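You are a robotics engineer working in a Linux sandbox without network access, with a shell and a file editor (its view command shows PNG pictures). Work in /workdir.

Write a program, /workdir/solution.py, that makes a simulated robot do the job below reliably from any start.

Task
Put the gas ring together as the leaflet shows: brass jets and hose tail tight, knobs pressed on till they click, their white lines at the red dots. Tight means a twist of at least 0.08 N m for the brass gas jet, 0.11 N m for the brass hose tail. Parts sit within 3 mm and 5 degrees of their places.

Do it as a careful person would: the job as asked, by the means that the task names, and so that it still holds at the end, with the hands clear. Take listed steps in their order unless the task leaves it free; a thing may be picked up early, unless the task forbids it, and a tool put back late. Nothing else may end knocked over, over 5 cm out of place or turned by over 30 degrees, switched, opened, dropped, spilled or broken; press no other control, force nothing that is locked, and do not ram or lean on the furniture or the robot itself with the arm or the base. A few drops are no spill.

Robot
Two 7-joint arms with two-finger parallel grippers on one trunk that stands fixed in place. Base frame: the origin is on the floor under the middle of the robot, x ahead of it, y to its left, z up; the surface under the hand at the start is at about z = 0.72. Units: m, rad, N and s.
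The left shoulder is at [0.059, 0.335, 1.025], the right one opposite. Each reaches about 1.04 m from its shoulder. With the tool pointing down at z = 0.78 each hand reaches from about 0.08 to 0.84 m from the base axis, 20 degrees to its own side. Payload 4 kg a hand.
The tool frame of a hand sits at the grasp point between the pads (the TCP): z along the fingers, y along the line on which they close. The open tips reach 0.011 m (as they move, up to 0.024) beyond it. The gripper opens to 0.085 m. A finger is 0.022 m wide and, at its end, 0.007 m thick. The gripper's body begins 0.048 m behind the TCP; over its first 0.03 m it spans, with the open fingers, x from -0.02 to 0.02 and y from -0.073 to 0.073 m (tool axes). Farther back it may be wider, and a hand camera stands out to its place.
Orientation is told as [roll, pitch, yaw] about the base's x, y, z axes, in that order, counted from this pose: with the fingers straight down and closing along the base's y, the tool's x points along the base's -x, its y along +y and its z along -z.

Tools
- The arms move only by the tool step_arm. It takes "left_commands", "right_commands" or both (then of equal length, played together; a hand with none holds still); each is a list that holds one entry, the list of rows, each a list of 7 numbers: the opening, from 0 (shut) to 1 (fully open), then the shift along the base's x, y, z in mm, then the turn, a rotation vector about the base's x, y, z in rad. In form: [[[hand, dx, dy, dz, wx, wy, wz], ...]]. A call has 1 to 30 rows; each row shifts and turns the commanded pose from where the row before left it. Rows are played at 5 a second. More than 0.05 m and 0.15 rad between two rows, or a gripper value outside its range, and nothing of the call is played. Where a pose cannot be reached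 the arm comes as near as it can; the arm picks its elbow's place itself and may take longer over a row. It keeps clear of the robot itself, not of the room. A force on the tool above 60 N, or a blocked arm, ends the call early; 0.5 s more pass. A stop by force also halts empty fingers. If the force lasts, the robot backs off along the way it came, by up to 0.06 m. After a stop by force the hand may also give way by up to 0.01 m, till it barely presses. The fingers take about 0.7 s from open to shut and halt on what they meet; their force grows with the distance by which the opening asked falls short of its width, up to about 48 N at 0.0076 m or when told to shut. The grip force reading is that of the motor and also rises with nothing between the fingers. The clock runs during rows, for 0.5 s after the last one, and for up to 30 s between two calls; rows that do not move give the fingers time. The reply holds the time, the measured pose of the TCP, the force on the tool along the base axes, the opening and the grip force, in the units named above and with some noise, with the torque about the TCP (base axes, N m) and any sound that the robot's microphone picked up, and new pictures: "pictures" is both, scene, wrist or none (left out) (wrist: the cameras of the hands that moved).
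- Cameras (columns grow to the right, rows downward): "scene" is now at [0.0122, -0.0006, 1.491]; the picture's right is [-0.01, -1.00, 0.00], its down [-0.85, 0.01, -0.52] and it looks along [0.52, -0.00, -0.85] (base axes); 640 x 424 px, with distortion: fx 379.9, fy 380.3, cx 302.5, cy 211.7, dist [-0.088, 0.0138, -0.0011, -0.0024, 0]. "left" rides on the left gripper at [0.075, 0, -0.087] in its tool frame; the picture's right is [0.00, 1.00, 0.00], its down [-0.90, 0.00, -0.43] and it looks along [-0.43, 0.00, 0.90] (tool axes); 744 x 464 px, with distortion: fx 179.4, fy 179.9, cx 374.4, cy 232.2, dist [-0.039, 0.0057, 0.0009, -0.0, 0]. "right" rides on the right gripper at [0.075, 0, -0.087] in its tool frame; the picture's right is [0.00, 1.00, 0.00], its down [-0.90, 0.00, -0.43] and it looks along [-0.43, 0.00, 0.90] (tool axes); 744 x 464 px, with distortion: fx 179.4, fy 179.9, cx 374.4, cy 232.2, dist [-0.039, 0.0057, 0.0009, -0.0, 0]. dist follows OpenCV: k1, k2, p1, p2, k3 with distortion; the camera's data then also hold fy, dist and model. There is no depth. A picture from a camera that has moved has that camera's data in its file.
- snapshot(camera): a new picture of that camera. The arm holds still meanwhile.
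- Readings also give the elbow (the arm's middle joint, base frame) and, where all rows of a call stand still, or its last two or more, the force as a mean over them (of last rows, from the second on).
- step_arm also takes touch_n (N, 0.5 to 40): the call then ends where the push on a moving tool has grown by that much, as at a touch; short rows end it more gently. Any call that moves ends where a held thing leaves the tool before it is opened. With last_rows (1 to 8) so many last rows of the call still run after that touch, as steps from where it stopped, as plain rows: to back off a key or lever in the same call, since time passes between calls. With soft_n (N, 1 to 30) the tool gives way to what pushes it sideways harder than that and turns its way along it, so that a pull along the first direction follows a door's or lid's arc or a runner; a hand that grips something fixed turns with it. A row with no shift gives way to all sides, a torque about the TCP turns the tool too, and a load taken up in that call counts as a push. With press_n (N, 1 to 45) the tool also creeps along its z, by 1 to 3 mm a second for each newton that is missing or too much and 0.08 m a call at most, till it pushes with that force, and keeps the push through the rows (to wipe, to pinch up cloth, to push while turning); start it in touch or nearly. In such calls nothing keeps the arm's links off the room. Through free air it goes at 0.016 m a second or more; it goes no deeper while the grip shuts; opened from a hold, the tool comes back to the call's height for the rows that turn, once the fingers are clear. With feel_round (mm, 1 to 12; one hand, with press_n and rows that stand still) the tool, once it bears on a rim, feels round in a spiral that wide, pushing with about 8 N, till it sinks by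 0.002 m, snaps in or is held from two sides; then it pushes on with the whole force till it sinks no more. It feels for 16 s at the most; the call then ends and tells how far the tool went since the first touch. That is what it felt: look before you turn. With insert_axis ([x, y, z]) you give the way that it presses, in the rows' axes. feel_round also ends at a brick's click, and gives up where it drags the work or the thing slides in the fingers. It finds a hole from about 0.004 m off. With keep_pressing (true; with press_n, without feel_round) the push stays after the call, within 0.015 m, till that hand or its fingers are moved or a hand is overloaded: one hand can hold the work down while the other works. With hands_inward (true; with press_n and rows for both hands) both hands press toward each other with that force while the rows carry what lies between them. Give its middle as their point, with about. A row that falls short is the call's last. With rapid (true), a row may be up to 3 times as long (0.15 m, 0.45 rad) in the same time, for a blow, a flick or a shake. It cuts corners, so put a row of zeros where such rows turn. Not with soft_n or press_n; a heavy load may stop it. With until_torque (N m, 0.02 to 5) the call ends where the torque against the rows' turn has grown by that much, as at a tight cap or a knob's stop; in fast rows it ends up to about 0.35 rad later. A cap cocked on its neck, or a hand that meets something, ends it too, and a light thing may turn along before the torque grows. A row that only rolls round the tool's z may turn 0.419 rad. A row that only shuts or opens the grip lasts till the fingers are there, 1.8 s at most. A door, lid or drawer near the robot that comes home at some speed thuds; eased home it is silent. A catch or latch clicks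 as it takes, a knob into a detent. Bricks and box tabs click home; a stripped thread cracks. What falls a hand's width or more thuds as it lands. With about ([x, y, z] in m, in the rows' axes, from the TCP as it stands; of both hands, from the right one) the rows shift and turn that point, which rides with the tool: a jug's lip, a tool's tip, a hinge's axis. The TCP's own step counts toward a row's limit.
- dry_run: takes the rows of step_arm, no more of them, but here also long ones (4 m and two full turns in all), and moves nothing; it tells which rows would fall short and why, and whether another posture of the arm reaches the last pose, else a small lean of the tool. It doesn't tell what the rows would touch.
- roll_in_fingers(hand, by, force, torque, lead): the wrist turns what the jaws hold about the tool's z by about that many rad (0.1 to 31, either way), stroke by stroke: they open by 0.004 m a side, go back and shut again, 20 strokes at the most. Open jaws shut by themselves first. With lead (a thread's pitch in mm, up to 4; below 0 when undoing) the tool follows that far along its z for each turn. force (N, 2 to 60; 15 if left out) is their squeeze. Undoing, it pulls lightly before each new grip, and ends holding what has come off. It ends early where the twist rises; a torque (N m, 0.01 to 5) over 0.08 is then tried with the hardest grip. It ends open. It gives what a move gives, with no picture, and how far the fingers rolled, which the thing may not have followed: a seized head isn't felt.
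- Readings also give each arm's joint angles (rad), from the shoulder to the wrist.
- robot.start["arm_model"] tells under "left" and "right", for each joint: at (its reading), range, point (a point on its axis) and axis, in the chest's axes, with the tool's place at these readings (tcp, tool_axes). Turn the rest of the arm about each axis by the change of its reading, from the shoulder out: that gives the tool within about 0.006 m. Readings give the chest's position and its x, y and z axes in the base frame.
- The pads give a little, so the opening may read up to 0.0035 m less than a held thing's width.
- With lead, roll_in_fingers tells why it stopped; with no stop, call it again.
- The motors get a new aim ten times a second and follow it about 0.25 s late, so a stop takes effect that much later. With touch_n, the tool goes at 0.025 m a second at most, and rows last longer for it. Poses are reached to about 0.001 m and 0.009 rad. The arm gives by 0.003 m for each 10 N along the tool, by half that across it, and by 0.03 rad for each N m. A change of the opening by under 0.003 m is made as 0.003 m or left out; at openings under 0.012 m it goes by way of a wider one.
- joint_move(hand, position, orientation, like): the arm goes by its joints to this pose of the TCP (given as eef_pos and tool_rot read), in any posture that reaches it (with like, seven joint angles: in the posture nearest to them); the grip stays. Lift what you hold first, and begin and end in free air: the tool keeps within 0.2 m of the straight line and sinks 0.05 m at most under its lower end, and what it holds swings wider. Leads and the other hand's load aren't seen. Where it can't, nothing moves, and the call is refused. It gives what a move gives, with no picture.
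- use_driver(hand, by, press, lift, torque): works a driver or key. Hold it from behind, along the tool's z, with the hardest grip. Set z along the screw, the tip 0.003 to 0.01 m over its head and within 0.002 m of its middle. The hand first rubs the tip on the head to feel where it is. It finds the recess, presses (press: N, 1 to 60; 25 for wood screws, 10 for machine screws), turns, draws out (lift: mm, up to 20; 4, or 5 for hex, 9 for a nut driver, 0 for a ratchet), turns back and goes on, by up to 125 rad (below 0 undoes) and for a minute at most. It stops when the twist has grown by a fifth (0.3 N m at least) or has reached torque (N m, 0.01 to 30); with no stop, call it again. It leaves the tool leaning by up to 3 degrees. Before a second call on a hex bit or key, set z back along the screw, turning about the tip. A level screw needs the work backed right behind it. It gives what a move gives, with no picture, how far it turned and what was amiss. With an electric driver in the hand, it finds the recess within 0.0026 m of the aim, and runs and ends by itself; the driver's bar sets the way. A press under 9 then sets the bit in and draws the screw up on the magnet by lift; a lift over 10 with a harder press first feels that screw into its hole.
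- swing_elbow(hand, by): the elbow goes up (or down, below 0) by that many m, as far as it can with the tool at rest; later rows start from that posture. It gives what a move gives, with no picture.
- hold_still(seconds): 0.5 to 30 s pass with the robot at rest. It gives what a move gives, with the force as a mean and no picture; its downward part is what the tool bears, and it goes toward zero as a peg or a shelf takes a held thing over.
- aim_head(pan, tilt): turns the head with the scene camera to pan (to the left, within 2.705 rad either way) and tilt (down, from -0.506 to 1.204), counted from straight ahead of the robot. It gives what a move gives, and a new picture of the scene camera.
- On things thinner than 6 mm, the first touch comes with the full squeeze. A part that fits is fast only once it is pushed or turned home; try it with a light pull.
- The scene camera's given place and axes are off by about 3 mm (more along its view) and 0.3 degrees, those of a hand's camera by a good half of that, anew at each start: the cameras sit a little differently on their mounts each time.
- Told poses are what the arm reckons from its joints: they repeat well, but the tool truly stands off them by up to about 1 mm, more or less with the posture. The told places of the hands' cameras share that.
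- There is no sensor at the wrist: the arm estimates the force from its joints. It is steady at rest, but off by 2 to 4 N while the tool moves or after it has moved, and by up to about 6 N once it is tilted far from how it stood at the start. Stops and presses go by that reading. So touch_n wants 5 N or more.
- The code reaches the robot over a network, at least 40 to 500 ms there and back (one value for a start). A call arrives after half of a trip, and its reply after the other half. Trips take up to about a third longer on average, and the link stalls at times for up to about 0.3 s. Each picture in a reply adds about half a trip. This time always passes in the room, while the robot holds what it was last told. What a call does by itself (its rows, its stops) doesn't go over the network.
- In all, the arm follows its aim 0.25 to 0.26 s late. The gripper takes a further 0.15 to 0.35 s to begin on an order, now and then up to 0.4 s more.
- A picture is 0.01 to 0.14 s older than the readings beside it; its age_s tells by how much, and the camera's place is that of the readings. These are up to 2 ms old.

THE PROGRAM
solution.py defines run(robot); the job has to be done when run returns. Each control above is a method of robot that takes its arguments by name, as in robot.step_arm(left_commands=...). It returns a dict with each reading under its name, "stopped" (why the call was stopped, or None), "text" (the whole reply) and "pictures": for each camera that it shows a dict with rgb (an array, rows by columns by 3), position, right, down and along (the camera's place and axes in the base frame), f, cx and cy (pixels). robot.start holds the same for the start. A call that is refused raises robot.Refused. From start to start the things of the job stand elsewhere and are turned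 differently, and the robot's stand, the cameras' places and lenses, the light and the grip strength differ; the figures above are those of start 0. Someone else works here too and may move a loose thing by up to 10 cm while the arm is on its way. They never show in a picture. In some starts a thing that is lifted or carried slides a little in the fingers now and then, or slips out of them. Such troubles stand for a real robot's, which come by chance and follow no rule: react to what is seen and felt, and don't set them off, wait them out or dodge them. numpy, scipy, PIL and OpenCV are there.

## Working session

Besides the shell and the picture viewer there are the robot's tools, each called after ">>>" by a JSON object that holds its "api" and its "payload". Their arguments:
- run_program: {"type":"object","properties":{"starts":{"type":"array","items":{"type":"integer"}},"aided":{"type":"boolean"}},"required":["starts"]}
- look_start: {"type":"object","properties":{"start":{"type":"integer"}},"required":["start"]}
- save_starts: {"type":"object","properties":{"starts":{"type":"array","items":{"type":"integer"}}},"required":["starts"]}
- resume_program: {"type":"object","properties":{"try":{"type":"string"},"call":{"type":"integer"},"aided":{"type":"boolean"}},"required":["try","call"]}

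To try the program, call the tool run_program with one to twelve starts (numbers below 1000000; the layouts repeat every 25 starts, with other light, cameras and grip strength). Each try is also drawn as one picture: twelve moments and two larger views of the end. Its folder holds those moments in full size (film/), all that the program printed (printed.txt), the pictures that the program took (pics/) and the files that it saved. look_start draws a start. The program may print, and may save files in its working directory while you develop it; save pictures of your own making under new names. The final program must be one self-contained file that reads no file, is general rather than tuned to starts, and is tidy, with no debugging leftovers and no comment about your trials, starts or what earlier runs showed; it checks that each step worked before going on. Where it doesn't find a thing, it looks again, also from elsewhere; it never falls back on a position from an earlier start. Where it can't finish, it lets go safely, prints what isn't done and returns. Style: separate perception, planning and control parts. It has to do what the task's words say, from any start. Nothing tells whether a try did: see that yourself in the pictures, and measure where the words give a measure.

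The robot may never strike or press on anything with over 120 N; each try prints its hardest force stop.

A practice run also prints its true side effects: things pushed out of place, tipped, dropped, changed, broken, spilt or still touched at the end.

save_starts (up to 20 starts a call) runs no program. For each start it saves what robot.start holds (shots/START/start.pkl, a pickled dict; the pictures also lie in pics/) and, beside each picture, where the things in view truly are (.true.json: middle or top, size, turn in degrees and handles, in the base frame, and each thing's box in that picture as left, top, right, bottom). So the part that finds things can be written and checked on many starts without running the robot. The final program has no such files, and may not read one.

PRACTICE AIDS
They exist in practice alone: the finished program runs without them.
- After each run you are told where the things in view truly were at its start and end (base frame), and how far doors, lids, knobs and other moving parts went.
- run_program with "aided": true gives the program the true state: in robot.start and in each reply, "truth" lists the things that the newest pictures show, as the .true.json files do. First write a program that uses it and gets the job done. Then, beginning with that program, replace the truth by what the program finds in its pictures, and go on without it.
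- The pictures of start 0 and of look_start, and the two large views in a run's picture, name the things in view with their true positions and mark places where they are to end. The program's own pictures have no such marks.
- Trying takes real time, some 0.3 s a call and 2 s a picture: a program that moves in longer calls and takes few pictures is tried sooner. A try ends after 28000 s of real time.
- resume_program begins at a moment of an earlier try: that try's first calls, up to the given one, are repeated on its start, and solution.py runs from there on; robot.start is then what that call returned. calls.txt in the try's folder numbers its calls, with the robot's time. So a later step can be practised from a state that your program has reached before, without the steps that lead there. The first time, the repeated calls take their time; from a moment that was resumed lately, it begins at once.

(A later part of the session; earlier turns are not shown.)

```bash
cd /workdir && ls -la . dev dev/src runs | head -100 && wc -l dev/src/*.py dev/hooks.py && cat dev/build.sh && cat dev/src/a_model.py
```

```text
.:
total 116
drwxr-xr-x  7 agent agent  4096 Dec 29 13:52 .
drwxr-xr-x 22 root  root   4096 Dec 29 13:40 ..
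drwxr-xr-x  4 agent agent  4096 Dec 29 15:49 dev
drwxr-xr-x  2 agent agent  4096 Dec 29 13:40 pics
drwxr-xr-x 15 agent agent  4096 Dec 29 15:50 runs
drwxr-xr-x 30 agent agent  4096 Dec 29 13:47 shots
-rw-r--r--  1 agent agent 81014 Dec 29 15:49 solution.py
drwxr-xr-x  3 agent agent  4096 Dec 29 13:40 start0

dev:
total 140
drwxr-xr-x 4 agent agent 4096 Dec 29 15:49 .
drwxr-xr-x 7 agent agent 4096 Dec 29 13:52 ..
-rw-r--r-- 1 agent agent 2081 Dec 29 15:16 P.py
-rwxr-xr-x 1 agent agent  194 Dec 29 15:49 build.sh
-rw-r--r-- 1 agent agent 1819 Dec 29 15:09 c1.py
-rw-r--r-- 1 agent agent  944 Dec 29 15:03 collect1.py
-rw-r--r-- 1 agent agent 1795 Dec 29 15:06 collect2.py
-rw-r--r-- 1 agent agent 1392 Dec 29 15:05 g1.py
-rw-r--r-- 1 agent agent 5369 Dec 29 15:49 hooks.py
-rw-r--r-- 1 agent agent  711 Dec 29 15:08 k2.py
-rw-r--r-- 1 agent agent 1914 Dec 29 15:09 k3.py
-rw-r--r-- 1 agent agent  249 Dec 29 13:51 kin.py
-rw-r--r-- 1 agent agent 4700 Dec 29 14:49 lib0.py
-rw-r--r-- 1 agent agent  641 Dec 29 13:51 m1.py
-rw-r--r-- 1 agent agent  440 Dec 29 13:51 m2.py
-rw-r--r-- 1 agent agent  854 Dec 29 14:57 m3.py
-rw-r--r-- 1 agent agent 1131 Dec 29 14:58 m4.py
-rw-r--r-- 1 agent agent 1338 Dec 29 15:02 mount.py
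-rw-r--r-- 1 agent agent 7838 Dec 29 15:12 p1.py
-rw-r--r-- 1 agent agent 1733 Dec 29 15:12 p2.py
-rw-r--r-- 1 agent agent 2441 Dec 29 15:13 p3.py
-rw-r--r-- 1 agent agent  807 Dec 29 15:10 s1.py
drwxr-xr-x 2 agent agent 4096 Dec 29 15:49 src
-rw-r--r-- 1 agent agent  803 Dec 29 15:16 t1.py
-rw-r--r-- 1 agent agent 1033 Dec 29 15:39 t2.py
-rw-r--r-- 1 agent agent 1091 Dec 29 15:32 t3.py
-rw-r--r-- 1 agent agent  870 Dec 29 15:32 t4.py
-rw-r--r-- 1 agent agent  934 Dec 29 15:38 t5.py
-rw-r--r-- 1 agent agent 2593 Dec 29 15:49 t6.py
-rw-r--r-- 1 agent agent  791 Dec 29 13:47 tab.py
-rw-r--r-- 1 agent agent 3214 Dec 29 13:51 util.py
drwxr-xr-x 2 agent agent 4096 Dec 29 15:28 v

dev/src:
total 92
drwxr-xr-x 2 agent agent  4096 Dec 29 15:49 .
drwxr-xr-x 4 agent agent  4096 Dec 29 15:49 ..
-rw-r--r-- 1 agent agent 17583 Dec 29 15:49 a_model.py
-rw-r--r-- 1 agent agent 21559 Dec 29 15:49 b_perception.py
-rw-r--r-- 1 agent agent 18604 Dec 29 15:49 c_planning.py
-rw-r--r-- 1 agent agent  6857 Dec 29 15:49 d_control.py
-rw-r--r-- 1 agent agent 11042 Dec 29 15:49 e_job.py

runs:
total 60
drwxr-xr-x 15 agent agent 4096 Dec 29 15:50 .
drwxr-xr-x  7 agent agent 4096 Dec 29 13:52 ..
drwxr-xr-x  3 agent agent 4096 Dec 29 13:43 002_start1
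drwxr-xr-x  4 agent agent 4096 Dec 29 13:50 004_start1
drwxr-xr-x  4 agent agent 4096 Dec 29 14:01 005_start2
drwxr-xr-x  4 agent agent 4096 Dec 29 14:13 006_start2
drwxr-xr-x  4 agent agent 4096 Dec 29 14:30 007_start2
drwxr-xr-x  4 agent agent 4096 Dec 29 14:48 008_start2
drwxr-xr-x  4 agent agent 4096 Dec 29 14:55 009_start2
drwxr-xr-x  4 agent agent 4096 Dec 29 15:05 010_start3
drwxr-xr-x  4 agent agent 4096 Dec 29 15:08 011_start0
drwxr-xr-x  4 agent agent 4096 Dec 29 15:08 011_start17
drwxr-xr-x  4 agent agent 4096 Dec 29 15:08 011_start19
drwxr-xr-x  4 agent agent 4096 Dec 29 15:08 011_start4
drwxr-xr-x  4 agent agent 4096 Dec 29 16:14 012_start2
  396 dev/src/a_model.py
  413 dev/src/b_perception.py
  365 dev/src/c_planning.py
  154 dev/src/d_control.py
  233 dev/src/e_job.py
   80 dev/hooks.py
 1641 total
#!/bin/sh
# build.sh [hooks]
cd /workdir; cat dev/src/*.py > solution.py; [ -n "$1" ] && cat "$@" >> solution.py; python -c "import ast;ast.parse(open('solution.py').read())"; wc -l solution.py
"""Puts the two-burner table gas ring together in the order of its leaflet.

Model       shapes of the parts, the stove and the gripper; the bench as a height map
Perception  camera calibration, finding the stove and the parts, fitting their outlines
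Planning    arm kinematics, grasps, regrasps, viewpoints and free paths
Control     moving, gripping, lowering, pressing and screwing with one arm
Job         the steps of the leaflet, each one checked before the next

Units are m, rad and N unless a name or a comment says mm.
"""
import functools
import itertools
from dataclasses import dataclass, field, replace

import cv2
import numpy as np
from scipy import ndimage
from scipy.optimize import least_squares
from scipy.spatial.transform import Rotation

# ======================================================================================
# Model
# ======================================================================================

MM = 0.001
X, Y, Z = np.eye(3)
SIDES = {"left": 1, "right": -1}
TOOL_DOWN = np.diag([-1.0, 1.0, -1.0])


def unit(v):
    return v / np.maximum(np.linalg.norm(v, axis=-1, keepdims=True), 1e-12)


def turn(vector):
    """Rotation matrix of a rotation vector."""
    return cv2.Rodrigues(np.asarray(vector, float))[0]


def turn_of(matrix):
    """Rotation vector of a rotation matrix."""
    return Rotation.from_matrix(matrix).as_rotvec()


def angle_between(a, b):
    return np.arctan2(np.linalg.norm(np.cross(a, b)), a @ b)


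def swing(a, b):
    """Rotation vector of the shortest turn from direction a to direction b."""
    axis = np.cross(a, b)
    if np.linalg.norm(axis) < 1e-9:
        axis = np.cross(a, X if abs(a[0]) < 0.9 else Y)
    return unit(axis) * angle_between(a, b)


def heading(angle):
    return np.array([np.cos(angle), np.sin(angle), 0.0])


def wrap(angle, period=2 * np.pi):
    return (angle + period / 2) % period - period / 2


def box_points(low, high, step):
    """Points on the faces of a box."""
    axes = [np.linspace(a, b, int(np.ceil((b - a) / step)) + 1) for a, b in zip(low, high)]
    grid = np.stack(np.meshgrid(*axes), -1).reshape(-1, 3)
    return grid[(np.isclose(grid, low) | np.isclose(grid, high)).any(1)]


@dataclass(frozen=True, eq=False)
class Pose:
    """A place p and axes R (as columns)."""
    p: np.ndarray
    R: np.ndarray

    def __matmul__(self, other):
        return Pose(self.p + self.R @ other.p, self.R @ other.R)

    @property
    def z(self):
        return self.R[:, 2]

    @property
    def yaw(self):
        return np.arctan2(self.R[1, 0] - self.R[0, 1], self.R[0, 0] + self.R[1, 1])

    @property
    def tilt(self):
        return angle_between(self.z, Z)

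    def inverse(self):
        return Pose(-self.R.T @ self.p, self.R.T)

    def world(self, points):
        return points @ self.R.T + self.p

    def local(self, points):
        return (points - self.p) @ self.R

    def shifted(self, shift):
        return Pose(self.p + shift, self.R)

    def turned(self, vector, about):
        R = turn(vector)
        return Pose(about + R @ (self.p - about), R @ self.R)


def upright(p, yaw=0.0):
    return Pose(np.asarray(p, float), turn(Z * yaw))


class Shape:
    """A solid made of a turned section and of boxes, all given in mm.

    The section lists (radius, height) corners counter-clockwise; a box is a pair of opposite
    corners. The shape keeps a cloud of surface points and samples of all its edges, each with
    its direction and the normals of the two faces that meet there. `repeat` is the turn about
    the axis after which it looks the same again (None: any turn).
    """
    CELL = 0.25 * MM
    GRAIN = 1.3 * MM

    def __init__(self, name, material, section=(), boxes=(), repeat=None):
        self.name, self.material, self.repeat = name, material, repeat
        self.section = np.reshape(section, (-1, 2)) * MM
        self.boxes = np.sort(np.reshape(boxes, (-1, 2, 3)), 1) * MM
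        self.radius, turned_height = self.section.max(0, initial=0)
        self.height = self.boxes[..., 2].max(initial=turned_height)
        self.middle = Z * self.height / 2
        self.size = np.hypot(np.abs(self.boxes[..., :2]).max(initial=self.radius), self.height / 2)
        self._solid = np.zeros((int(turned_height / self.CELL) + 4, int(self.radius / self.CELL) + 3), np.uint8)
        self._edges, self._cloud = [], []
        if len(self.section):
            self._add_section()
        for low, high in self.boxes:
            self._add_box(low, high)
        self.cloud = np.concatenate(self._cloud)
        _, first = np.unique(np.round(self.cloud / (self.size / 10)), axis=0, return_index=True)
        self.sparse, self.bulk = self.cloud[first], self.cloud.mean(0)
        self.edge, self.along, self.normal_a, self.normal_b = map(np.concatenate, zip(*self._edges))
        self.sharp = (self.normal_a * self.normal_b).sum(1) < np.cos(np.radians(35))

    def _add_section(self):
        cv2.fillPoly(self._solid, [np.round(self.section / self.CELL + (0, 1)).astype(np.int32)], 1)
        step = np.clip(self.radius / 7, 1.6 * MM, 6 * MM)
        following = np.roll(self.section, -1, 0)
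        ways = unit(following - self.section)
        normals = ways[:, ::-1] * (1, -1)
        facets, half_facet = np.radians(np.arange(0, 360, 6)), np.radians(3)

        def spun(rz, angles):
            return np.stack([rz[0] * np.cos(angles), rz[0] * np.sin(angles), np.full(len(angles), rz[1])], 1)

        def circle(radius, spacing):
            return np.linspace(0, 2 * np.pi, max(8, int(2 * np.pi * radius / spacing)), endpoint=False)

        for k, (a, b) in enumerate(zip(self.section, following)):
            length = np.linalg.norm(b - a)
            if a[0] > MM:
                angles = circle(a[0], step)
                self._edges.append((spun(a, angles), spun((1, 0), angles + np.pi / 2),
                                    spun(normals[k - 1], angles), spun(normals[k], angles)))
            if normals[k][0] > 0.3 and a[0] > MM:
                count = max(1, round(length / step))
                for share in (np.arange(count) + 0.5) / count:
                    self._edges.append((spun(a + share * (b - a), facets), spun(ways[k], facets),
                                        spun(normals[k], facets - half_facet), spun(normals[k], facets + half_facet)))
            for point in np.linspace(a, b, int(length / self.GRAIN) + 2):
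                self._cloud.append(spun(point, circle(point[0], self.GRAIN)))

    def _add_box(self, low, high):
        self._cloud.append(box_points(low, high, self.GRAIN))
        for i, side_a, side_b in itertools.product(range(3), (-1, 1), (-1, 1)):
            way, a, b = np.eye(3)[i], side_a * np.eye(3)[i - 1], side_b * np.eye(3)[i - 2]
            count = max(1, round((high - low)[i] / (self.size / 13)))
            shares = ((np.arange(count) + 0.5) / count - 0.5)[:, None]
            points = (low + high) / 2 + (high - low) * (shares * way + (a + b) / 2)
            self._edges.append([np.broadcast_to(v, points.shape) for v in (points, way, a, b)])

    def contains(self, points):
        x, y, z = np.moveaxis(points, -1, 0)
        row = np.clip(z / self.CELL + 1.5, 0, self._solid.shape[0] - 1).astype(int)
        column = np.minimum(np.sqrt(x * x + y * y) / self.CELL + 0.5, self._solid.shape[1] - 1).astype(int)
        inside = self._solid[row, column] > 0
        for low, high in self.boxes:
            inside |= (x > low[0]) & (x < high[0]) & (y > low[1]) & (y < high[1]) & (z > low[2]) & (z < high[2])
        return inside


def four_times(boxes):
    """The boxes and their copies a quarter, a half and three quarters of a turn round z."""
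    return [np.array(box) @ turn(Z * k * np.pi / 2).T for k in range(4) for box in boxes]


# The parts, each with z up as it is fitted and its foot at z = 0. The knob's line points along +x.
JET = Shape("gas jet", "brass", [(3.2, 0), (9.5, 0), (9.5, 13.5), (1.1, 18), (0, 18), (0, 8), (3.2, 8)])
TAIL = Shape("hose tail", "brass", [(4.2, 0), (11, 0), (11, 12.5), (5.2, 16.5), (5.2, 32), (3.8, 36), (0, 36),
                                    (0, 8), (4.2, 8)])
KNOB = Shape("knob", "dark", [(3.5, 0), (16.5, 0), (14.8, 18.8), (0, 20), (0, 9), (3.5, 9)], repeat=2 * np.pi)
DISH = Shape("drip ring", "steel", [(18.6, 0), (39, 0), (50.2, 12.5), (50.2, 15), (46, 15), (37.6, 3.5), (18.6, 3.5)])
THROAT = Shape("burner throat", "dark", [(11.5, 0), (16.5, 0), (16.5, 30), (22.8, 30), (22.8, 33), (15.5, 33),
                                         (15.5, 38), (11.5, 38)])
LARGE_CROWN = Shape("large flame crown", "brass", [(16, 0), (30, 0), (30, 12), (16, 12)])
SMALL_CROWN = Shape("small flame crown", "brass", [(16, 0), (23.5, 0), (23.5, 12), (16, 12)])
LARGE_CAP = Shape("large burner cap", "dark", [(0, 0), (15.5, 0), (15.5, 6), (29, 6), (29, 12.5), (0, 15)])
SMALL_CAP = Shape("small burner cap", "dark", [(0, 0), (15.5, 0), (15.5, 6), (22.5, 6), (22.5, 12.5), (0, 15)])
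SUPPORT = Shape("pan support", "dark", [(65.8, 0), (72, 0), (72, 9.5), (65.8, 9.5)],
                four_times([[(66, -3, 9.5), (72, 3, 56)], [(34, -3, 56), (72, 3, 66)]]), repeat=np.pi / 2)
INVENTORY = {JET: 2, TAIL: 1, KNOB: 2, DISH: 2, THROAT: 2, LARGE_CROWN: 1, SMALL_CROWN: 1,
             LARGE_CAP: 1, SMALL_CAP: 1, SUPPORT: 2}

# The stove's frame lies in the middle of its top plate, x away from the knobs, y to the left.
STOVE_CASE = Shape("stove", "white", boxes=[[(-102, -180, -42), (102, 180, 0)]])
BURNER_POST = Shape("post", "steel", [(0, 0), (18, 0), (18, 4), (11, 4), (11, 14), (3, 14), (3, 21), (0, 21)])
BURNER_RIM = Shape("rim", "white", [(58, 0), (64.5, 0), (64.5, 5.5), (58, 5.5)])
SPINDLE = Shape("spindle", "steel", [(0, 0), (10.5, 0), (10.5, 3), (3.5, 3), (3.5, 12), (0, 12)])
INLET = Shape("inlet", "brass", [(0, 0), (8.5, 0), (8.5, 5), (4, 5), (4, 12), (0, 12)])
BURNER_AT = {side: np.array([24, 97 * sign, 0]) * MM for side, sign in SIDES.items()}
SPINDLE_AT = {side: np.array([-75, 48.5 * sign, 0]) * MM for side, sign in SIDES.items()}
INLET_AT = np.array([82, 0, 0]) * MM
RED_DOTS = np.array([at + 26 * MM * Y for at in SPINDLE_AT.values()])
STOVE_HEIGHT = 42 * MM



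@dataclass(frozen=True, eq=False)
class Seat:
    """Where a part belongs: its foot's place and its spin on the stove. It sits `proud` of that
    till it is screwed down with at least `twist` (N m) or, without a twist, pressed home."""
    name: str
    shape: Shape
    at: np.ndarray
    spin: float = 0.0
    proud: float = 0.0
    twist: float = 0.0

    def pose(self, stove, lift=0.0):
        return stove @ upright(self.at + Z * lift, self.spin)


def on_both(shapes, places, height, **details):
    return [Seat(f"{side} {shape.name}", shape, places[side] + Z * height * MM, **details)
            for side, shape in zip(SIDES, shapes)]


# The leaflet's steps in their order.
SEATS = [Seat("hose tail", TAIL, INLET_AT + Z * 5 * MM, proud=3 * MM, twist=0.11),
         *on_both((JET, JET), BURNER_AT, 14, proud=3 * MM, twist=0.08),
         *on_both((KNOB, KNOB), SPINDLE_AT, 4, spin=np.pi / 2, proud=3 * MM),
         *on_both((DISH, DISH), BURNER_AT, 0),
         *on_both((THROAT, THROAT), BURNER_AT, 4),
         *on_both((LARGE_CROWN, SMALL_CROWN), BURNER_AT, 37),
         *on_both((LARGE_CAP, SMALL_CAP), BURNER_AT, 43),
         *on_both((SUPPORT, SUPPORT), BURNER_AT, 0, spin=np.pi / 4)]

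# The board under the stove, the table under the board, and the leaflet that leans behind.
BOARD = Shape("board", "wood", boxes=[[(-145, -440, -10), (145, 440, 0)]])
BOARD_AT = np.array([-38 * MM, 0, -STOVE_HEIGHT])
BOARD_HEIGHT = 10 * MM
TABLE_HALF_WIDTH = 0.6
TABLE_FRONT_MARGIN = 0.06
LEAFLET = Shape("leaflet", "white", boxes=[[(0, -210, 0), (2, 210, 297)]])
LEAFLET_LEAN = np.radians(26.5)
ROUGH_TABLE_Z = 0.72


@dataclass(eq=False)
class Body:
    """A shape where it was last seen, how well its outline met the views, and those views."""
    shape: Shape
    pose: Pose
    score: float = 1.0
    views: list = field(default_factory=list)

    @property
    def middle(self):
        return self.pose.world(self.shape.middle)


def stove_bodies(stove):
    pieces = [(STOVE_CASE, np.zeros(3)), (INLET, INLET_AT)]
    for side in SIDES:
        pieces += [(BURNER_POST, BURNER_AT[side]), (BURNER_RIM, BURNER_AT[side]), (SPINDLE, SPINDLE_AT[side])]
    return [Body(shape, stove @ upright(at)) for shape, at in pieces]


def tip_reach(width):
    """How far the fingertips stand beyond the TCP at this opening: they swing on their links."""
    return 0.011 + np.sqrt(0.0575 ** 2 - (0.037 - (0.085 - width) / 2) ** 2) - 0.044


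def hand_pieces(width):
    """The fingers and the palm as prisms: (half width along x, corners in the tool's y and z)."""
    gap, tip = width / 2, tip_reach(width)
    knuckle = 0.062 + 0.26 * gap
    finger = [(0.011, [(gap, tip), (gap + 0.007, tip), (gap + 0.013, tip - 0.006), (gap + 0.013, tip - 0.04),
                       (gap, tip - 0.04)]),
              (0.02, [(gap, tip - 0.038), (gap + 0.013, tip - 0.036), (0.022, -0.085), (0.004, -0.085)]),
              (0.014, [(gap + 0.01, tip - 0.034), (gap + 0.03, tip - 0.038), (knuckle, -0.062), (knuckle, -0.1),
                       (0.02, -0.1)])]
    pieces = [(half, np.array(corners) * (sign, 1)) for half, corners in finger for sign in (1, -1)]
    return pieces + [(0.02, np.array([(-0.02, -0.048), (0.02, -0.048), (0.04, -0.075), (-0.04, -0.075)]))]


def prism_points(half, corners, step):
    """Points on the sides of a prism along x."""
    rim = np.concatenate([np.linspace(a, b, int(np.linalg.norm(b - a) / step) + 2)[:-1]
                          for a, b in zip(corners, np.roll(corners, -1, 0))])
    return np.concatenate([np.insert(rim, 0, x, 1) for x in np.linspace(-half, half, int(2 * half / step) + 2)])


@functools.cache
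def hand_points(millimetres):
    """Points on the fingers, and on the rest of the hand with its camera, at this opening."""
    pieces = hand_pieces(millimetres * MM)
    rest = [prism_points(*piece, 0.012) for piece in pieces[2:]]
    rest.append(box_points((0.04, -0.025, -0.12), (0.1, 0.025, -0.075), 0.013))
    for radius, z in ((0.04, -0.078), (0.04, -0.095), (0.046, -0.11), (0.046, -0.13), (0.046, -0.15), (0.046, -0.18)):
        rest.append([radius * heading(angle) + z * Z for angle in np.radians(np.arange(0, 360, 20))])
    return np.concatenate([prism_points(*piece, 0.0045) for piece in pieces[:2]]), np.concatenate(rest)


class Terrain:
    """A height map of everything solid on the bench."""
    CELL = 1.5 * MM
    LOW, HIGH = np.array([0.2, -0.9]), np.array([1.2, 0.9])

    def __init__(self, floor, bodies=()):
        """`floor` is a level, or another terrain to build on."""
        size = np.ceil((self.HIGH - self.LOW) / self.CELL).astype(int)
        self.top = floor.top.copy() if isinstance(floor, Terrain) else np.full(size, floor, np.float32)
        self._grown = {0: self.top}
        for body in bodies:
            points = body.pose.world(body.shape.cloud)
            np.maximum.at(self.top, self._cells(points), points[:, 2].astype(np.float32))

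    def _cells(self, points):
        return tuple(np.clip((points[..., k] - self.LOW[k]) / self.CELL, 0, self.top.shape[k] - 1).astype(int)
                     for k in (0, 1))

    def height(self, points, margin=0.0):
        """The highest solid within `margin` of each point's place in plan."""
        reach = int(round(margin / self.CELL))
        if reach not in self._grown:
            self._grown[reach] = cv2.dilate(self.top, np.ones((2 * reach + 1,) * 2, np.uint8))
        return self._grown[reach][self._cells(points)]

    def gap(self, points, margin=0.0):
        """The least height of a set of points (the last but one axis) over the terrain."""
        return (points[..., 2] - self.height(points, margin)).min(-1)

    def shows(self, points, eye):
        """Which points have a free line to the eye."""
        steps = np.geomspace(0.006, 0.12, 16)[:, None]
        return self.gap(points[..., None, :] + steps * unit(eye - points)[..., None, :]) > -2 * MM

    def rest(self, shape, pose):
        """The pose moved up or down till the shape stands on the terrain."""
        return pose.shifted(-Z * self.gap(pose.world(shape.sparse)))


class Bench:
    """What is known of the work place: the stove, the board, the leaflet and the parts."""

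    def __init__(self, stove):
        self.stove = stove
        self.board = stove @ upright(BOARD_AT)
        self.leaflet = None
        self.loose, self.fitted = [], []
        self._ground = (None, None)

    @property
    def table_z(self):
        return self.board.p[2] - BOARD_HEIGHT

    @property
    def wall_y(self):
        """The wall stands at the table's left end."""
        return self.board.p[1] + TABLE_HALF_WIDTH

    def terrain(self, without=None):
        """The height map of the bench with all parts but one."""
        layout = (self.stove, self.board, self.leaflet)
        if self._ground[0] != layout:
            bodies = stove_bodies(self.stove) + [Body(BOARD, self.board)]
            bodies += [Body(LEAFLET, self.leaflet)] if self.leaflet else []
            self._ground = (layout, Terrain(self.table_z, bodies))
        return Terrain(self._ground[1], [body for body in self.loose + self.fitted if body is not without])

    def move_stove(self, stove):
        """Takes the stove's new pose; what is fitted to it goes along."""
        for body in self.fitted:
            body.pose, body.views = stove @ self.stove.inverse() @ body.pose, []
        self.stove = stove
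```

```bash
cd /workdir && cat dev/src/b_perception.py
```

```text
# ======================================================================================
# Perception
# ======================================================================================

CAMERA_AT = np.array([0.075, 0.0, -0.087])
# From relative changes of red, green and blue to changes of brightness, yellowness and redness.
COLOUR_AXES = np.float32([[0.3, 0.5, 0.2], [0.9, 0.9, -1.8], [1.5, -1.5, 0.0]]).T
# How a material differs from what lies around it, in brightness and yellowness.
MATERIAL_CONTRAST = {"brass": (0.0, 1.0), "dark": (-0.6, -0.6), "steel": (0.0, -1.0)}
ANY_MOVE = np.eye(6)
FLAT_MOVE = ANY_MOVE[:, [0, 1, 5]]
GOOD_SCORE, FAIR_SCORE = 0.47, 0.4


class View:
    """A picture with the place of its camera. A hand's camera hangs on the tool's reading."""

    def __init__(self, picture, tool=None, opening=0.0, mount=np.zeros(6)):
        self.colour = cv2.GaussianBlur(np.asarray(picture["rgb"], np.float32)[..., :3], (0, 0), 0.7) + 10
        self.focal = np.array([picture["f"], picture.get("fy", picture["f"])])
        self.centre = np.array([picture["cx"], picture["cy"]])
        self.lens = np.array(picture.get("dist", np.zeros(5)), float)
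        u, _, vt = np.linalg.svd(np.array([picture["right"], picture["down"], picture["along"]]).T)
        self.pose = Pose(np.array(picture["position"], float), u @ vt)
        self.told_axes, self.tool = self.pose.R, tool
        self.blind = np.zeros(self.colour.shape[:2], np.uint8)
        if tool is not None:
            self.set_mount(mount)
            for half, corners in hand_pieces(np.clip(opening, 0, 0.085)):
                outline = self.project(tool.world(prism_points(half, corners, 0.01)))
                cv2.fillConvexPoly(self.blind, cv2.convexHull(np.round(outline).astype(np.int32)), 1)
        self.blind[[0, -1]] = self.blind[:, [0, -1]] = 1
        self.blind = cv2.dilate(self.blind, np.ones((7, 7), np.uint8))

    def set_mount(self, mount):
        """Applies a correction of the camera's seat: a shift in tool axes, then a turn."""
        self.pose = Pose(self.tool.world(CAMERA_AT + mount[:3]), self.told_axes @ turn(mount[3:]))

    def project(self, points):
        x, y, z = np.moveaxis(self.pose.local(points), -1, 0)
        z = np.maximum(z, np.sqrt(x * x + y * y) / 3 + 1e-9)
        x, y = x / z, y / z
        k1, k2, p1, p2, k3 = self.lens
        r2 = x * x + y * y
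        scale = 1 + r2 * (k1 + r2 * (k2 + r2 * k3)) + 2 * (p1 * y + p2 * x)
        return np.stack([x * scale + p2 * r2, y * scale + p1 * r2], -1) * self.focal + self.centre

    def sees(self, points, terrain=None):
        """Which points lie in the picture and are hidden neither by the hand nor by the terrain."""
        column, row = np.moveaxis(np.round(self.project(points)).astype(int), -1, 0)
        rows, columns = self.blind.shape
        seen = self.blind[np.clip(row, 0, rows - 1), np.clip(column, 0, columns - 1)] == 0
        return seen if terrain is None else seen & terrain.shows(points, self.pose.p)

    def sample(self, grid):
        """The colours at a two-dimensional array of points."""
        return cv2.remap(self.colour, self.project(grid).astype(np.float32), None, cv2.INTER_LINEAR,
                         borderMode=cv2.BORDER_REPLICATE)

    def pixel_size(self, points):
        return np.linalg.norm(points - self.pose.p, axis=-1) / self.focal[0]


def level_grid(low, high, z, step):
    x, y = np.meshgrid(np.arange(low[0], high[0], step), np.arange(low[1], high[1], step), indexing="ij")
    return np.dstack([x, y, np.full(x.shape, z)])


def peaks(response, spacing, count):
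    """Indices of the strongest local maxima above zero."""
    found = np.argwhere((response == ndimage.maximum_filter(response, spacing)) & (response > 0))
    return [tuple(k) for k in sorted(found, key=lambda k: -response[tuple(k)])[:count]]


# ---------------------------------------------------------------- the stove and its red dots

def red_dots(view, low, high, z, count=6):
    """Small red spots on white that lie on the level z within a rectangle."""
    step = 0.5 * MM if max(np.subtract(high, low)[:2]) < 0.1 else 1.5 * MM
    grid = level_grid(low, high, z, step)
    colour = view.sample(grid)
    red = (colour[..., 0] - colour[..., 1]) / ndimage.gaussian_filter(colour[..., 1], 5 * MM / step)
    spot, around = ndimage.gaussian_filter(red, 1.5 * MM / step), ndimage.gaussian_filter(red, 6 * MM / step)
    dots = []
    for k in peaks((spot - around - 0.04) * view.sees(grid), int(10 * MM / step), count):
        centre = grid[k]
        for _ in range(2):
            patch = level_grid(centre - 8.5 * MM, centre + 8.6 * MM, z, 0.5 * MM)
            distance, rgb = np.linalg.norm(patch - centre, axis=2), view.sample(patch)
            rim = rgb[np.abs(distance - 7.5 * MM) < MM]
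            white = np.median(rim, 0)
            weight = rgb[..., 0] / white[0] - rgb[..., 1] / white[1]
            weight = np.clip(weight - 0.3 * weight.max(), 0, None) * (distance < 7 * MM) + 1e-9
            centre = np.tensordot(weight, patch, 2) / weight.sum()
        plain = white[2] > 0.72 * white[0] and np.percentile(rim[:, 1], 10) > 0.7 * white[1]
        if plain and view.sees(patch[distance < 5 * MM]).all():
            dots.append(centre)
    return dots


def stove_from_dots(left, right):
    yaw = np.arctan2(right[0] - left[0], left[1] - right[1])
    return upright((left + right) / 2 - turn(Z * yaw) @ RED_DOTS.mean(0), yaw)


def find_stove(views, z):
    """The stove's pose from its pair of red dots anywhere on the bench, or None."""
    spacing, poses = np.linalg.norm(RED_DOTS[0] - RED_DOTS[1]), []
    for view in views:
        dots = red_dots(view, view.pose.p - 0.35, view.pose.p + 0.35, z, 12)
        poses += [stove_from_dots(a, b) for a, b in itertools.permutations(dots, 2)
                  if a[1] - b[1] > spacing / 2 and abs(np.linalg.norm(a - b) - spacing) < 0.006]
    if not poses:
        return None
    return max(poses, key=lambda pose: sum(np.linalg.norm(pose.p - other.p) < 0.015 for other in poses))


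def dot_near(view, place, reach=0.012):
    dots = red_dots(view, place - reach, place + reach, place[2], 1)
    return dots[0] if dots else None


def track_stove(view, stove, terrain):
    """The stove's pose as this view shows it: unchanged where no dot is in sight, None where it is gone."""
    places = stove.world(RED_DOTS)
    ring = np.array([heading(a) for a in np.arange(8) * np.pi / 4]) * 0.008
    shown = [view.sees(place + ring, terrain).all() and view.pixel_size(place) < 1.5 * MM for place in places]
    dots = [dot_near(view, place) if is_shown else None for place, is_shown in zip(places, shown)]
    shifts = [dot - place for dot, place in zip(dots, places) if dot is not None]
    if len(shifts) == 2:
        return stove_from_dots(*dots)
    if shifts:
        return stove.shifted(shifts[0])
    return None if any(shown) else stove


def calibrate(views, stove):
    """A hand camera's seat, and the stove's pose as that arm sees it, from views of the dots."""
    places = stove.world(RED_DOTS)
    sightings = [(view, k, dot_near(view, places[k])) for view in views for k in (0, 1)]
    sightings = [(view, k, view.project(dot)) for view, k, dot in sightings if dot is not None]
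    if len(sightings) < 6:
        return None

    def dots_of(x):
        return upright(stove.p + x[6:9] * MM, stove.yaw + x[9] * 0.01)

    def misses(x):
        for view in views:
            view.set_mount(x[:6] * MM)
        dots = dots_of(x).world(RED_DOTS)
        pixels = [(view.project(dots[k]) - pixel) / 0.2 for view, k, pixel in sightings]
        return np.concatenate(pixels + [x[:3] / 1.2, x[3:6] / 2])

    solution = least_squares(misses, np.zeros(10), loss="soft_l1").x
    misses(solution)
    return solution[:6] * MM, dots_of(solution)


# ---------------------------------------------------------------- outlines

def outline(shape, pose, view, terrain):
    """The edge samples that a view shows: points, outward normals, and which bound the silhouette."""
    rays = pose.local(view.pose.p) - shape.edge
    front_a, front_b = (shape.normal_a * rays).sum(1) > 0, (shape.normal_b * rays).sum(1) > 0
    k = np.flatnonzero((front_a != front_b) | (front_a & shape.sharp))
    rays, outward = unit(rays[k]), unit(shape.normal_a[k] + shape.normal_b[k])
    normals = unit(np.cross(shape.along[k], rays))
    normals *= np.sign((normals * outward).sum(1))[:, None]
    start = (shape.edge[k] + 0.5 * MM * outward)[:, None]
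    along_ray = np.linspace(MM, 2 * shape.size, 24)[:, None] * rays[:, None]
    points = pose.world(shape.edge[k])
    shown = ~shape.contains(start + along_ray).any(1) & view.sees(points, terrain)
    outer = (front_a != front_b)[k] & ~shape.contains(start - along_ray).any(1)
    return points[shown], normals[shown] @ pose.R.T, outer[shown]


def edge_profiles(shape, pose, view, terrain, span):
    """How likely the picture has the shape's edge at each offset across each outline sample."""
    points, normals, outer = outline(shape, pose, view, terrain)
    if len(points) < 4:
        return None
    pixel = view.pixel_size(points)
    offsets = np.maximum(1.6 * span, 3 * pixel)[:, None] * np.linspace(-1, 1, 25)
    colour = view.sample(points[:, None] + offsets[..., None] * normals[:, None])
    colour = (colour / colour.mean(1, keepdims=True)) @ COLOUR_AXES
    slope = (colour[:, 2:] - colour[:, :-2]) * (pixel / (offsets[:, 2] - offsets[:, 0]))[:, None, None]
    if shape.material in MATERIAL_CONTRAST:
        wrong_way = (slope[..., :2] * MATERIAL_CONTRAST[shape.material] > 0) & outer[:, None, None]
        slope[..., :2] *= np.where(wrong_way, 0.35, 1)
    strength = np.linalg.norm(slope, axis=2) + 1e-6
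    likely = (strength / strength.max(1, keepdims=True)) ** 4 * strength / (strength + 0.05)
    return points, normals, outer, pixel, offsets[:, 1:-1], likely


def fit(shape, pose, views, terrain=None, moves=ANY_MOVE, spans=(6, 3, 1.5, 1)):
    """Moves the shape till its outlines lie on the edges in all views. Spans are search widths in mm."""
    score = 0.0
    for span in np.array(spans) * MM:
        found = [p for p in (edge_profiles(shape, pose, view, terrain, span) for view in views) if p]
        if not found:
            return Body(shape, pose, 0.0)
        points, normals, outer, pixel, offsets, likely = map(np.concatenate, zip(*found))
        middle = pose.world(shape.middle)
        effect = np.hstack([normals, np.cross(points - middle, normals) / shape.size]) @ moves
        trust = np.where(outer, 1, 0.5) * (MM / pixel) ** 2
        step = np.zeros(moves.shape[1])
        for narrowing in (1, 0.8, 0.6, 0.5):
            width = np.maximum(span * narrowing, 0.7 * pixel)[:, None]
            pull = likely * np.exp(-0.5 * ((offsets - (effect @ step)[:, None]) / width) ** 2) + 1e-12
            wanted, weight = (pull * offsets).sum(1) / pull.sum(1), trust * pull.max(1)
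            normal = effect.T @ (effect * weight[:, None]) + 0.002 * weight.sum() * np.eye(len(step))
            step = np.linalg.solve(normal, effect.T @ (weight * wanted))
        step = moves @ step
        pose = pose.turned(step[3:] / shape.size, middle).shifted(step[:3])
        counted = np.where(outer, 1, 0.3)
        score = (counted * pull.max(1)).sum() / (counted.sum() + 10)
    return Body(shape, pose, score)


def best_views(shape, pose, views, terrain, count):
    """The views that show most of a shape from nearest."""
    points = pose.world(shape.sparse[::len(shape.sparse) // 40])
    worth = [view.sees(points, terrain).mean() ** 2 / view.pixel_size(pose.p) for view in views]
    return [views[k] for k in np.argsort(worth)[::-1][:count] if worth[k] > 0.1 * max(worth)]


def with_spin(shape, pose, views):
    """The pose turned about its axis so that the knob's white line or the support's arms match."""
    if shape is KNOB:
        marks, sign = np.linspace((0.004, 0, 0.0202), (0.013, 0, 0.0196), 10), 1
    elif shape is SUPPORT:
        marks, sign = np.concatenate([np.linspace(*box, 8) for box in shape.boxes]), -1
    else:
        return pose
    angles = np.arange(0, shape.repeat, np.radians(1))
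    grid = pose.world(np.array([marks @ turn(Z * angle).T for angle in angles]))
    total, weight = np.zeros(len(angles)), np.full(len(angles), 1e-9)
    for view in views:
        brightness = np.log(view.sample(grid).mean(2))
        shown = view.sees(grid) / view.pixel_size(pose.p) ** 2
        total += (shown * (brightness - np.median(brightness, 0))).sum(1)
        weight += shown.sum(1)
    match = sign * total / weight
    match -= ndimage.gaussian_filter1d(match, 25, mode="wrap")
    match = ndimage.gaussian_filter1d(match, 4 if shape is KNOB else 2, mode="wrap")
    return pose @ upright(np.zeros(3), angles[match.argmax()])


def footing(body, terrain):
    """1 for a part at rest on the terrain; less where it is sunk in, or would fall or rock lower."""
    bulk = body.pose.world(body.shape.bulk)
    rocked = [body.pose.turned(heading(k * np.pi / 4) * tilt, bulk) for k in range(8) for tilt in (0, 0.12, 0.25)]
    points = np.array([pose.world(body.shape.sparse) for pose in rocked])
    heights = points[..., 2] - terrain.height(points)
    return np.exp(-max(heights.min(1).max() - 1.5 * MM, 0) / 0.008) * (heights[0] > -3 * MM).mean()


def measure(shape, pose, all_views, terrain, level=None):
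    """Fits a shape finely. It is taken to stand plumb, on the terrain or a level, if that fits nearly as well."""
    views = best_views(shape, pose, all_views, terrain, 6)
    body = fit(shape, with_spin(shape, pose, views), views, terrain, spans=(4, 2, 1, 1))
    if level is None:
        body.score *= footing(body, terrain)
    if abs(body.pose.z[2]) > np.cos(np.radians(16)):
        plumb = body.pose.turned(swing(body.pose.z, Z * np.sign(body.pose.z[2])), body.middle)
        plumb = terrain.rest(shape, plumb) if level is None else plumb.shifted(Z * (level - plumb.p[2]))
        flat = fit(shape, plumb, views, terrain, FLAT_MOVE, spans=(3, 1.5, 1))
        if flat.score > body.score - 0.08:
            body = flat
    return Body(shape, with_spin(shape, body.pose, views), body.score, views)


def confirm(body, view, terrain):
    """The body measured anew with one more close view, or None if that view doesn't show it there."""
    shape = body.shape
    seen = fit(shape, body.pose, [view], terrain, FLAT_MOVE, spans=(4, 2, 1, 1))
    if seen.score < FAIR_SCORE or np.linalg.norm(seen.middle - body.middle) > 0.004:
        return None
    views = body.views + [view]
    if abs(body.pose.z[2]) > 0.9999:
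        return Body(shape, with_spin(shape, seen.pose, views), seen.score, views)
    return measure(shape, body.pose, views, terrain)


def see_load(load, view):
    """A held body as the hand's camera sees it, in the tool's frame. It can only slide along the pads."""
    x, y, z = view.tool.R.T
    moves = np.array([[*x, 0, 0, 0], [*z, 0, 0, 0], [0, 0, 0, *y]]).T
    seen = fit(load.shape, view.tool @ load.pose, [view], moves=moves)
    return Body(load.shape, view.tool.inverse() @ seen.pose, seen.score)


# ---------------------------------------------------------------- finding parts

def contrast_map(views, grid, terrain):
    """Brightness and yellowness on a level, against the surroundings, averaged over the views."""
    total, weight = np.zeros(grid.shape[:2] + (2,)), np.full(grid.shape[:2], 1e-9)
    for view in views:
        pixel = view.pixel_size(grid)
        shown = view.sees(grid) & (pixel < 2.6 * MM) & (terrain.height(grid) < grid[..., 2])
        shown[shown] = terrain.shows(grid[shown], view.pose.p)
        if shown.sum() < 100:
            continue
        colour = np.log(view.sample(grid)) @ COLOUR_AXES[:, :2]
        plain = shown.astype(np.float32)
        for _ in range(2):
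            around = cv2.blur(colour * plain[..., None], (55, 55)) / (cv2.blur(plain, (55, 55))[..., None] + 1e-6)
            plain = (shown / (1 + ((colour - around) ** 2).sum(2) / 0.1)).astype(np.float32)
        share = shown / (pixel / MM) ** 3
        total += share[..., None] * np.clip(colour - around, -1, 1)
        weight += share
    return total / (weight[..., None] + 0.02)


def likely_places(shape, contrast, grid):
    """How well and where the shape's ground plan matches the contrast of its material."""
    step = grid[1, 0, 0] - grid[0, 0, 0]
    reach = int((shape.radius + 0.012) / step)
    radius = np.hypot(*np.mgrid[-reach:reach + 1, -reach:reach + 1]) * step
    hole = shape.section[:, 0].min() if shape.radius > 1.5 * shape.height or shape is SUPPORT else 0
    inside = (radius >= hole) & (radius <= shape.radius)
    outside = ~inside & (radius < shape.radius + 0.012) & (radius > hole - 0.012)
    kernel = inside / inside.sum() - outside / outside.sum()
    response = cv2.filter2D(contrast @ MATERIAL_CONTRAST[shape.material], -1, kernel)
    return [(response[k], grid[k]) for k in peaks(response - 0.03, int(0.018 / step), 25)]


def likely_stances(shape):
    """Ways in which a part may stand: upright, propped up, lying or upside down."""
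    tilts = [(0, 1), (8 if shape is SUPPORT else 25, 6)]
    if shape.height > shape.radius:
        tilts.append((100 if shape is TAIL else 85, 12))
    if shape not in (LARGE_CROWN, SMALL_CROWN):
        tilts.append((180, 1))
    return [turn(heading(2 * np.pi * k / count) * np.radians(tilt)) for tilt, count in tilts for k in range(count)]


def recognise(shape, place, views, terrain):
    """The best pose of a shape with its bulk near `place`, from all stances."""
    near = best_views(shape, terrain.rest(shape, upright(place)), views, terrain, 3)
    trials, distinct = [], []
    for spans in [(8, 4), (4, 2)] if shape.height > shape.radius else [(7, 3)]:
        for R in likely_stances(shape):
            pose = with_spin(shape, terrain.rest(shape, Pose(place - R @ shape.bulk, R)), near)
            trials.append(fit(shape, pose, near, terrain, spans=spans))
        trials.sort(key=lambda body: -body.score)
        place = trials[0].pose.world(shape.bulk)
    for body in trials:
        if all(np.linalg.norm(body.pose.z - other.z) > 0.3 or np.linalg.norm(body.pose.p - other.p) > 0.006
               for other in distinct):
            distinct.append(body.pose)
    return max((measure(shape, pose, views, terrain) for pose in distinct[:6]), key=lambda body: body.score)


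def overlap(body, place, radius):
    return np.linalg.norm((body.middle - place)[:2]) < body.shape.radius + radius - 0.008


def find_parts(shapes, views, terrain, grids):
    """Those of the listed shapes that the views show on the grids, the large ones first."""
    maps = [(contrast_map(views, grid, terrain), grid) for grid in grids]
    found = []
    for shape in sorted(set(shapes), key=lambda shape: -shape.size):
        missing = shapes.count(shape)
        places = sorted((spot for layer in maps for spot in likely_places(shape, *layer)), key=lambda spot: -spot[0])
        places = [place for _, place in places if not any(overlap(body, place, 0.005) for body in found)]
        trials = [recognise(shape, place, views, terrain) for place in places[:missing + 3]]
        for body in sorted(trials, key=lambda body: -body.score):
            if missing and body.score > GOOD_SCORE and not any(overlap(b, body.middle, shape.radius) for b in found):
                found.append(body)
                missing -= 1
        terrain = Terrain(terrain, [body for body in found if body.shape is shape])
    return found


def search_grids(bench, centre, reach):
    """Levels just over the board and over the stove's top, as far as they lie within reach of a place."""
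    corner = BOARD.boxes[0, 1]
    bench_box = bench.board.p + [(-corner[0] - TABLE_FRONT_MARGIN, -TABLE_HALF_WIDTH, 0),
                                 (corner[0] + 0.12, TABLE_HALF_WIDTH, 0)]
    stove_box = bench.stove.p + STOVE_CASE.boxes[0] * (1, 1, 0)
    grids = []
    for low, high in (bench_box, stove_box):
        low, high, z = np.maximum(low, centre - reach), np.minimum(high, centre + reach), low[2] + 0.01
        if min((high - low)[:2]) > 0.03:
            grids.append(level_grid(low, high, z, 2 * MM))
    return grids


def find_board(views, bench):
    terrain = Terrain(bench.table_z, stove_bodies(bench.stove))
    body = fit(BOARD, bench.board, views, terrain, FLAT_MOVE, spans=(12, 6, 3, 2))
    return body.pose if body.score > 0.3 else bench.board


def find_leaflet(views, bench):
    """The leaflet's pose, from where its paper begins on the wood behind the board; or None."""
    step, half_width = 3 * MM, LEAFLET.boxes[0, 1, 1]
    grid = level_grid(bench.board.p + (0.12, -0.5, 0), bench.board.p + (0.45, 0.5, 0), bench.table_z + MM, step)
    paper = -contrast_map(views, grid, bench.terrain())[..., 1]
    offsets = np.dstack(np.mgrid[-55:56, -80:81]) * step
    matches = []
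    for yaw in np.radians(np.arange(-30, 31, 1.5)):
        depth, across = np.moveaxis(offsets @ turn(Z * yaw)[:2, :2], -1, 0)
        outside = np.maximum(-depth, np.abs(across) - half_width)
        kernel = -np.sign(outside) * (np.abs(outside) < 0.015) * (depth < 0.05)
        response = cv2.filter2D(paper, -1, kernel / np.abs(kernel).sum(), borderType=cv2.BORDER_CONSTANT)
        matches.append((response.max(), grid.reshape(-1, 3)[response.argmax()], yaw))
    strength, place, yaw = max(matches, key=lambda match: match[0])
    return upright(place, yaw) @ Pose(np.zeros(3), turn(Y * LEAFLET_LEAN)) if strength > 0.05 else None
```

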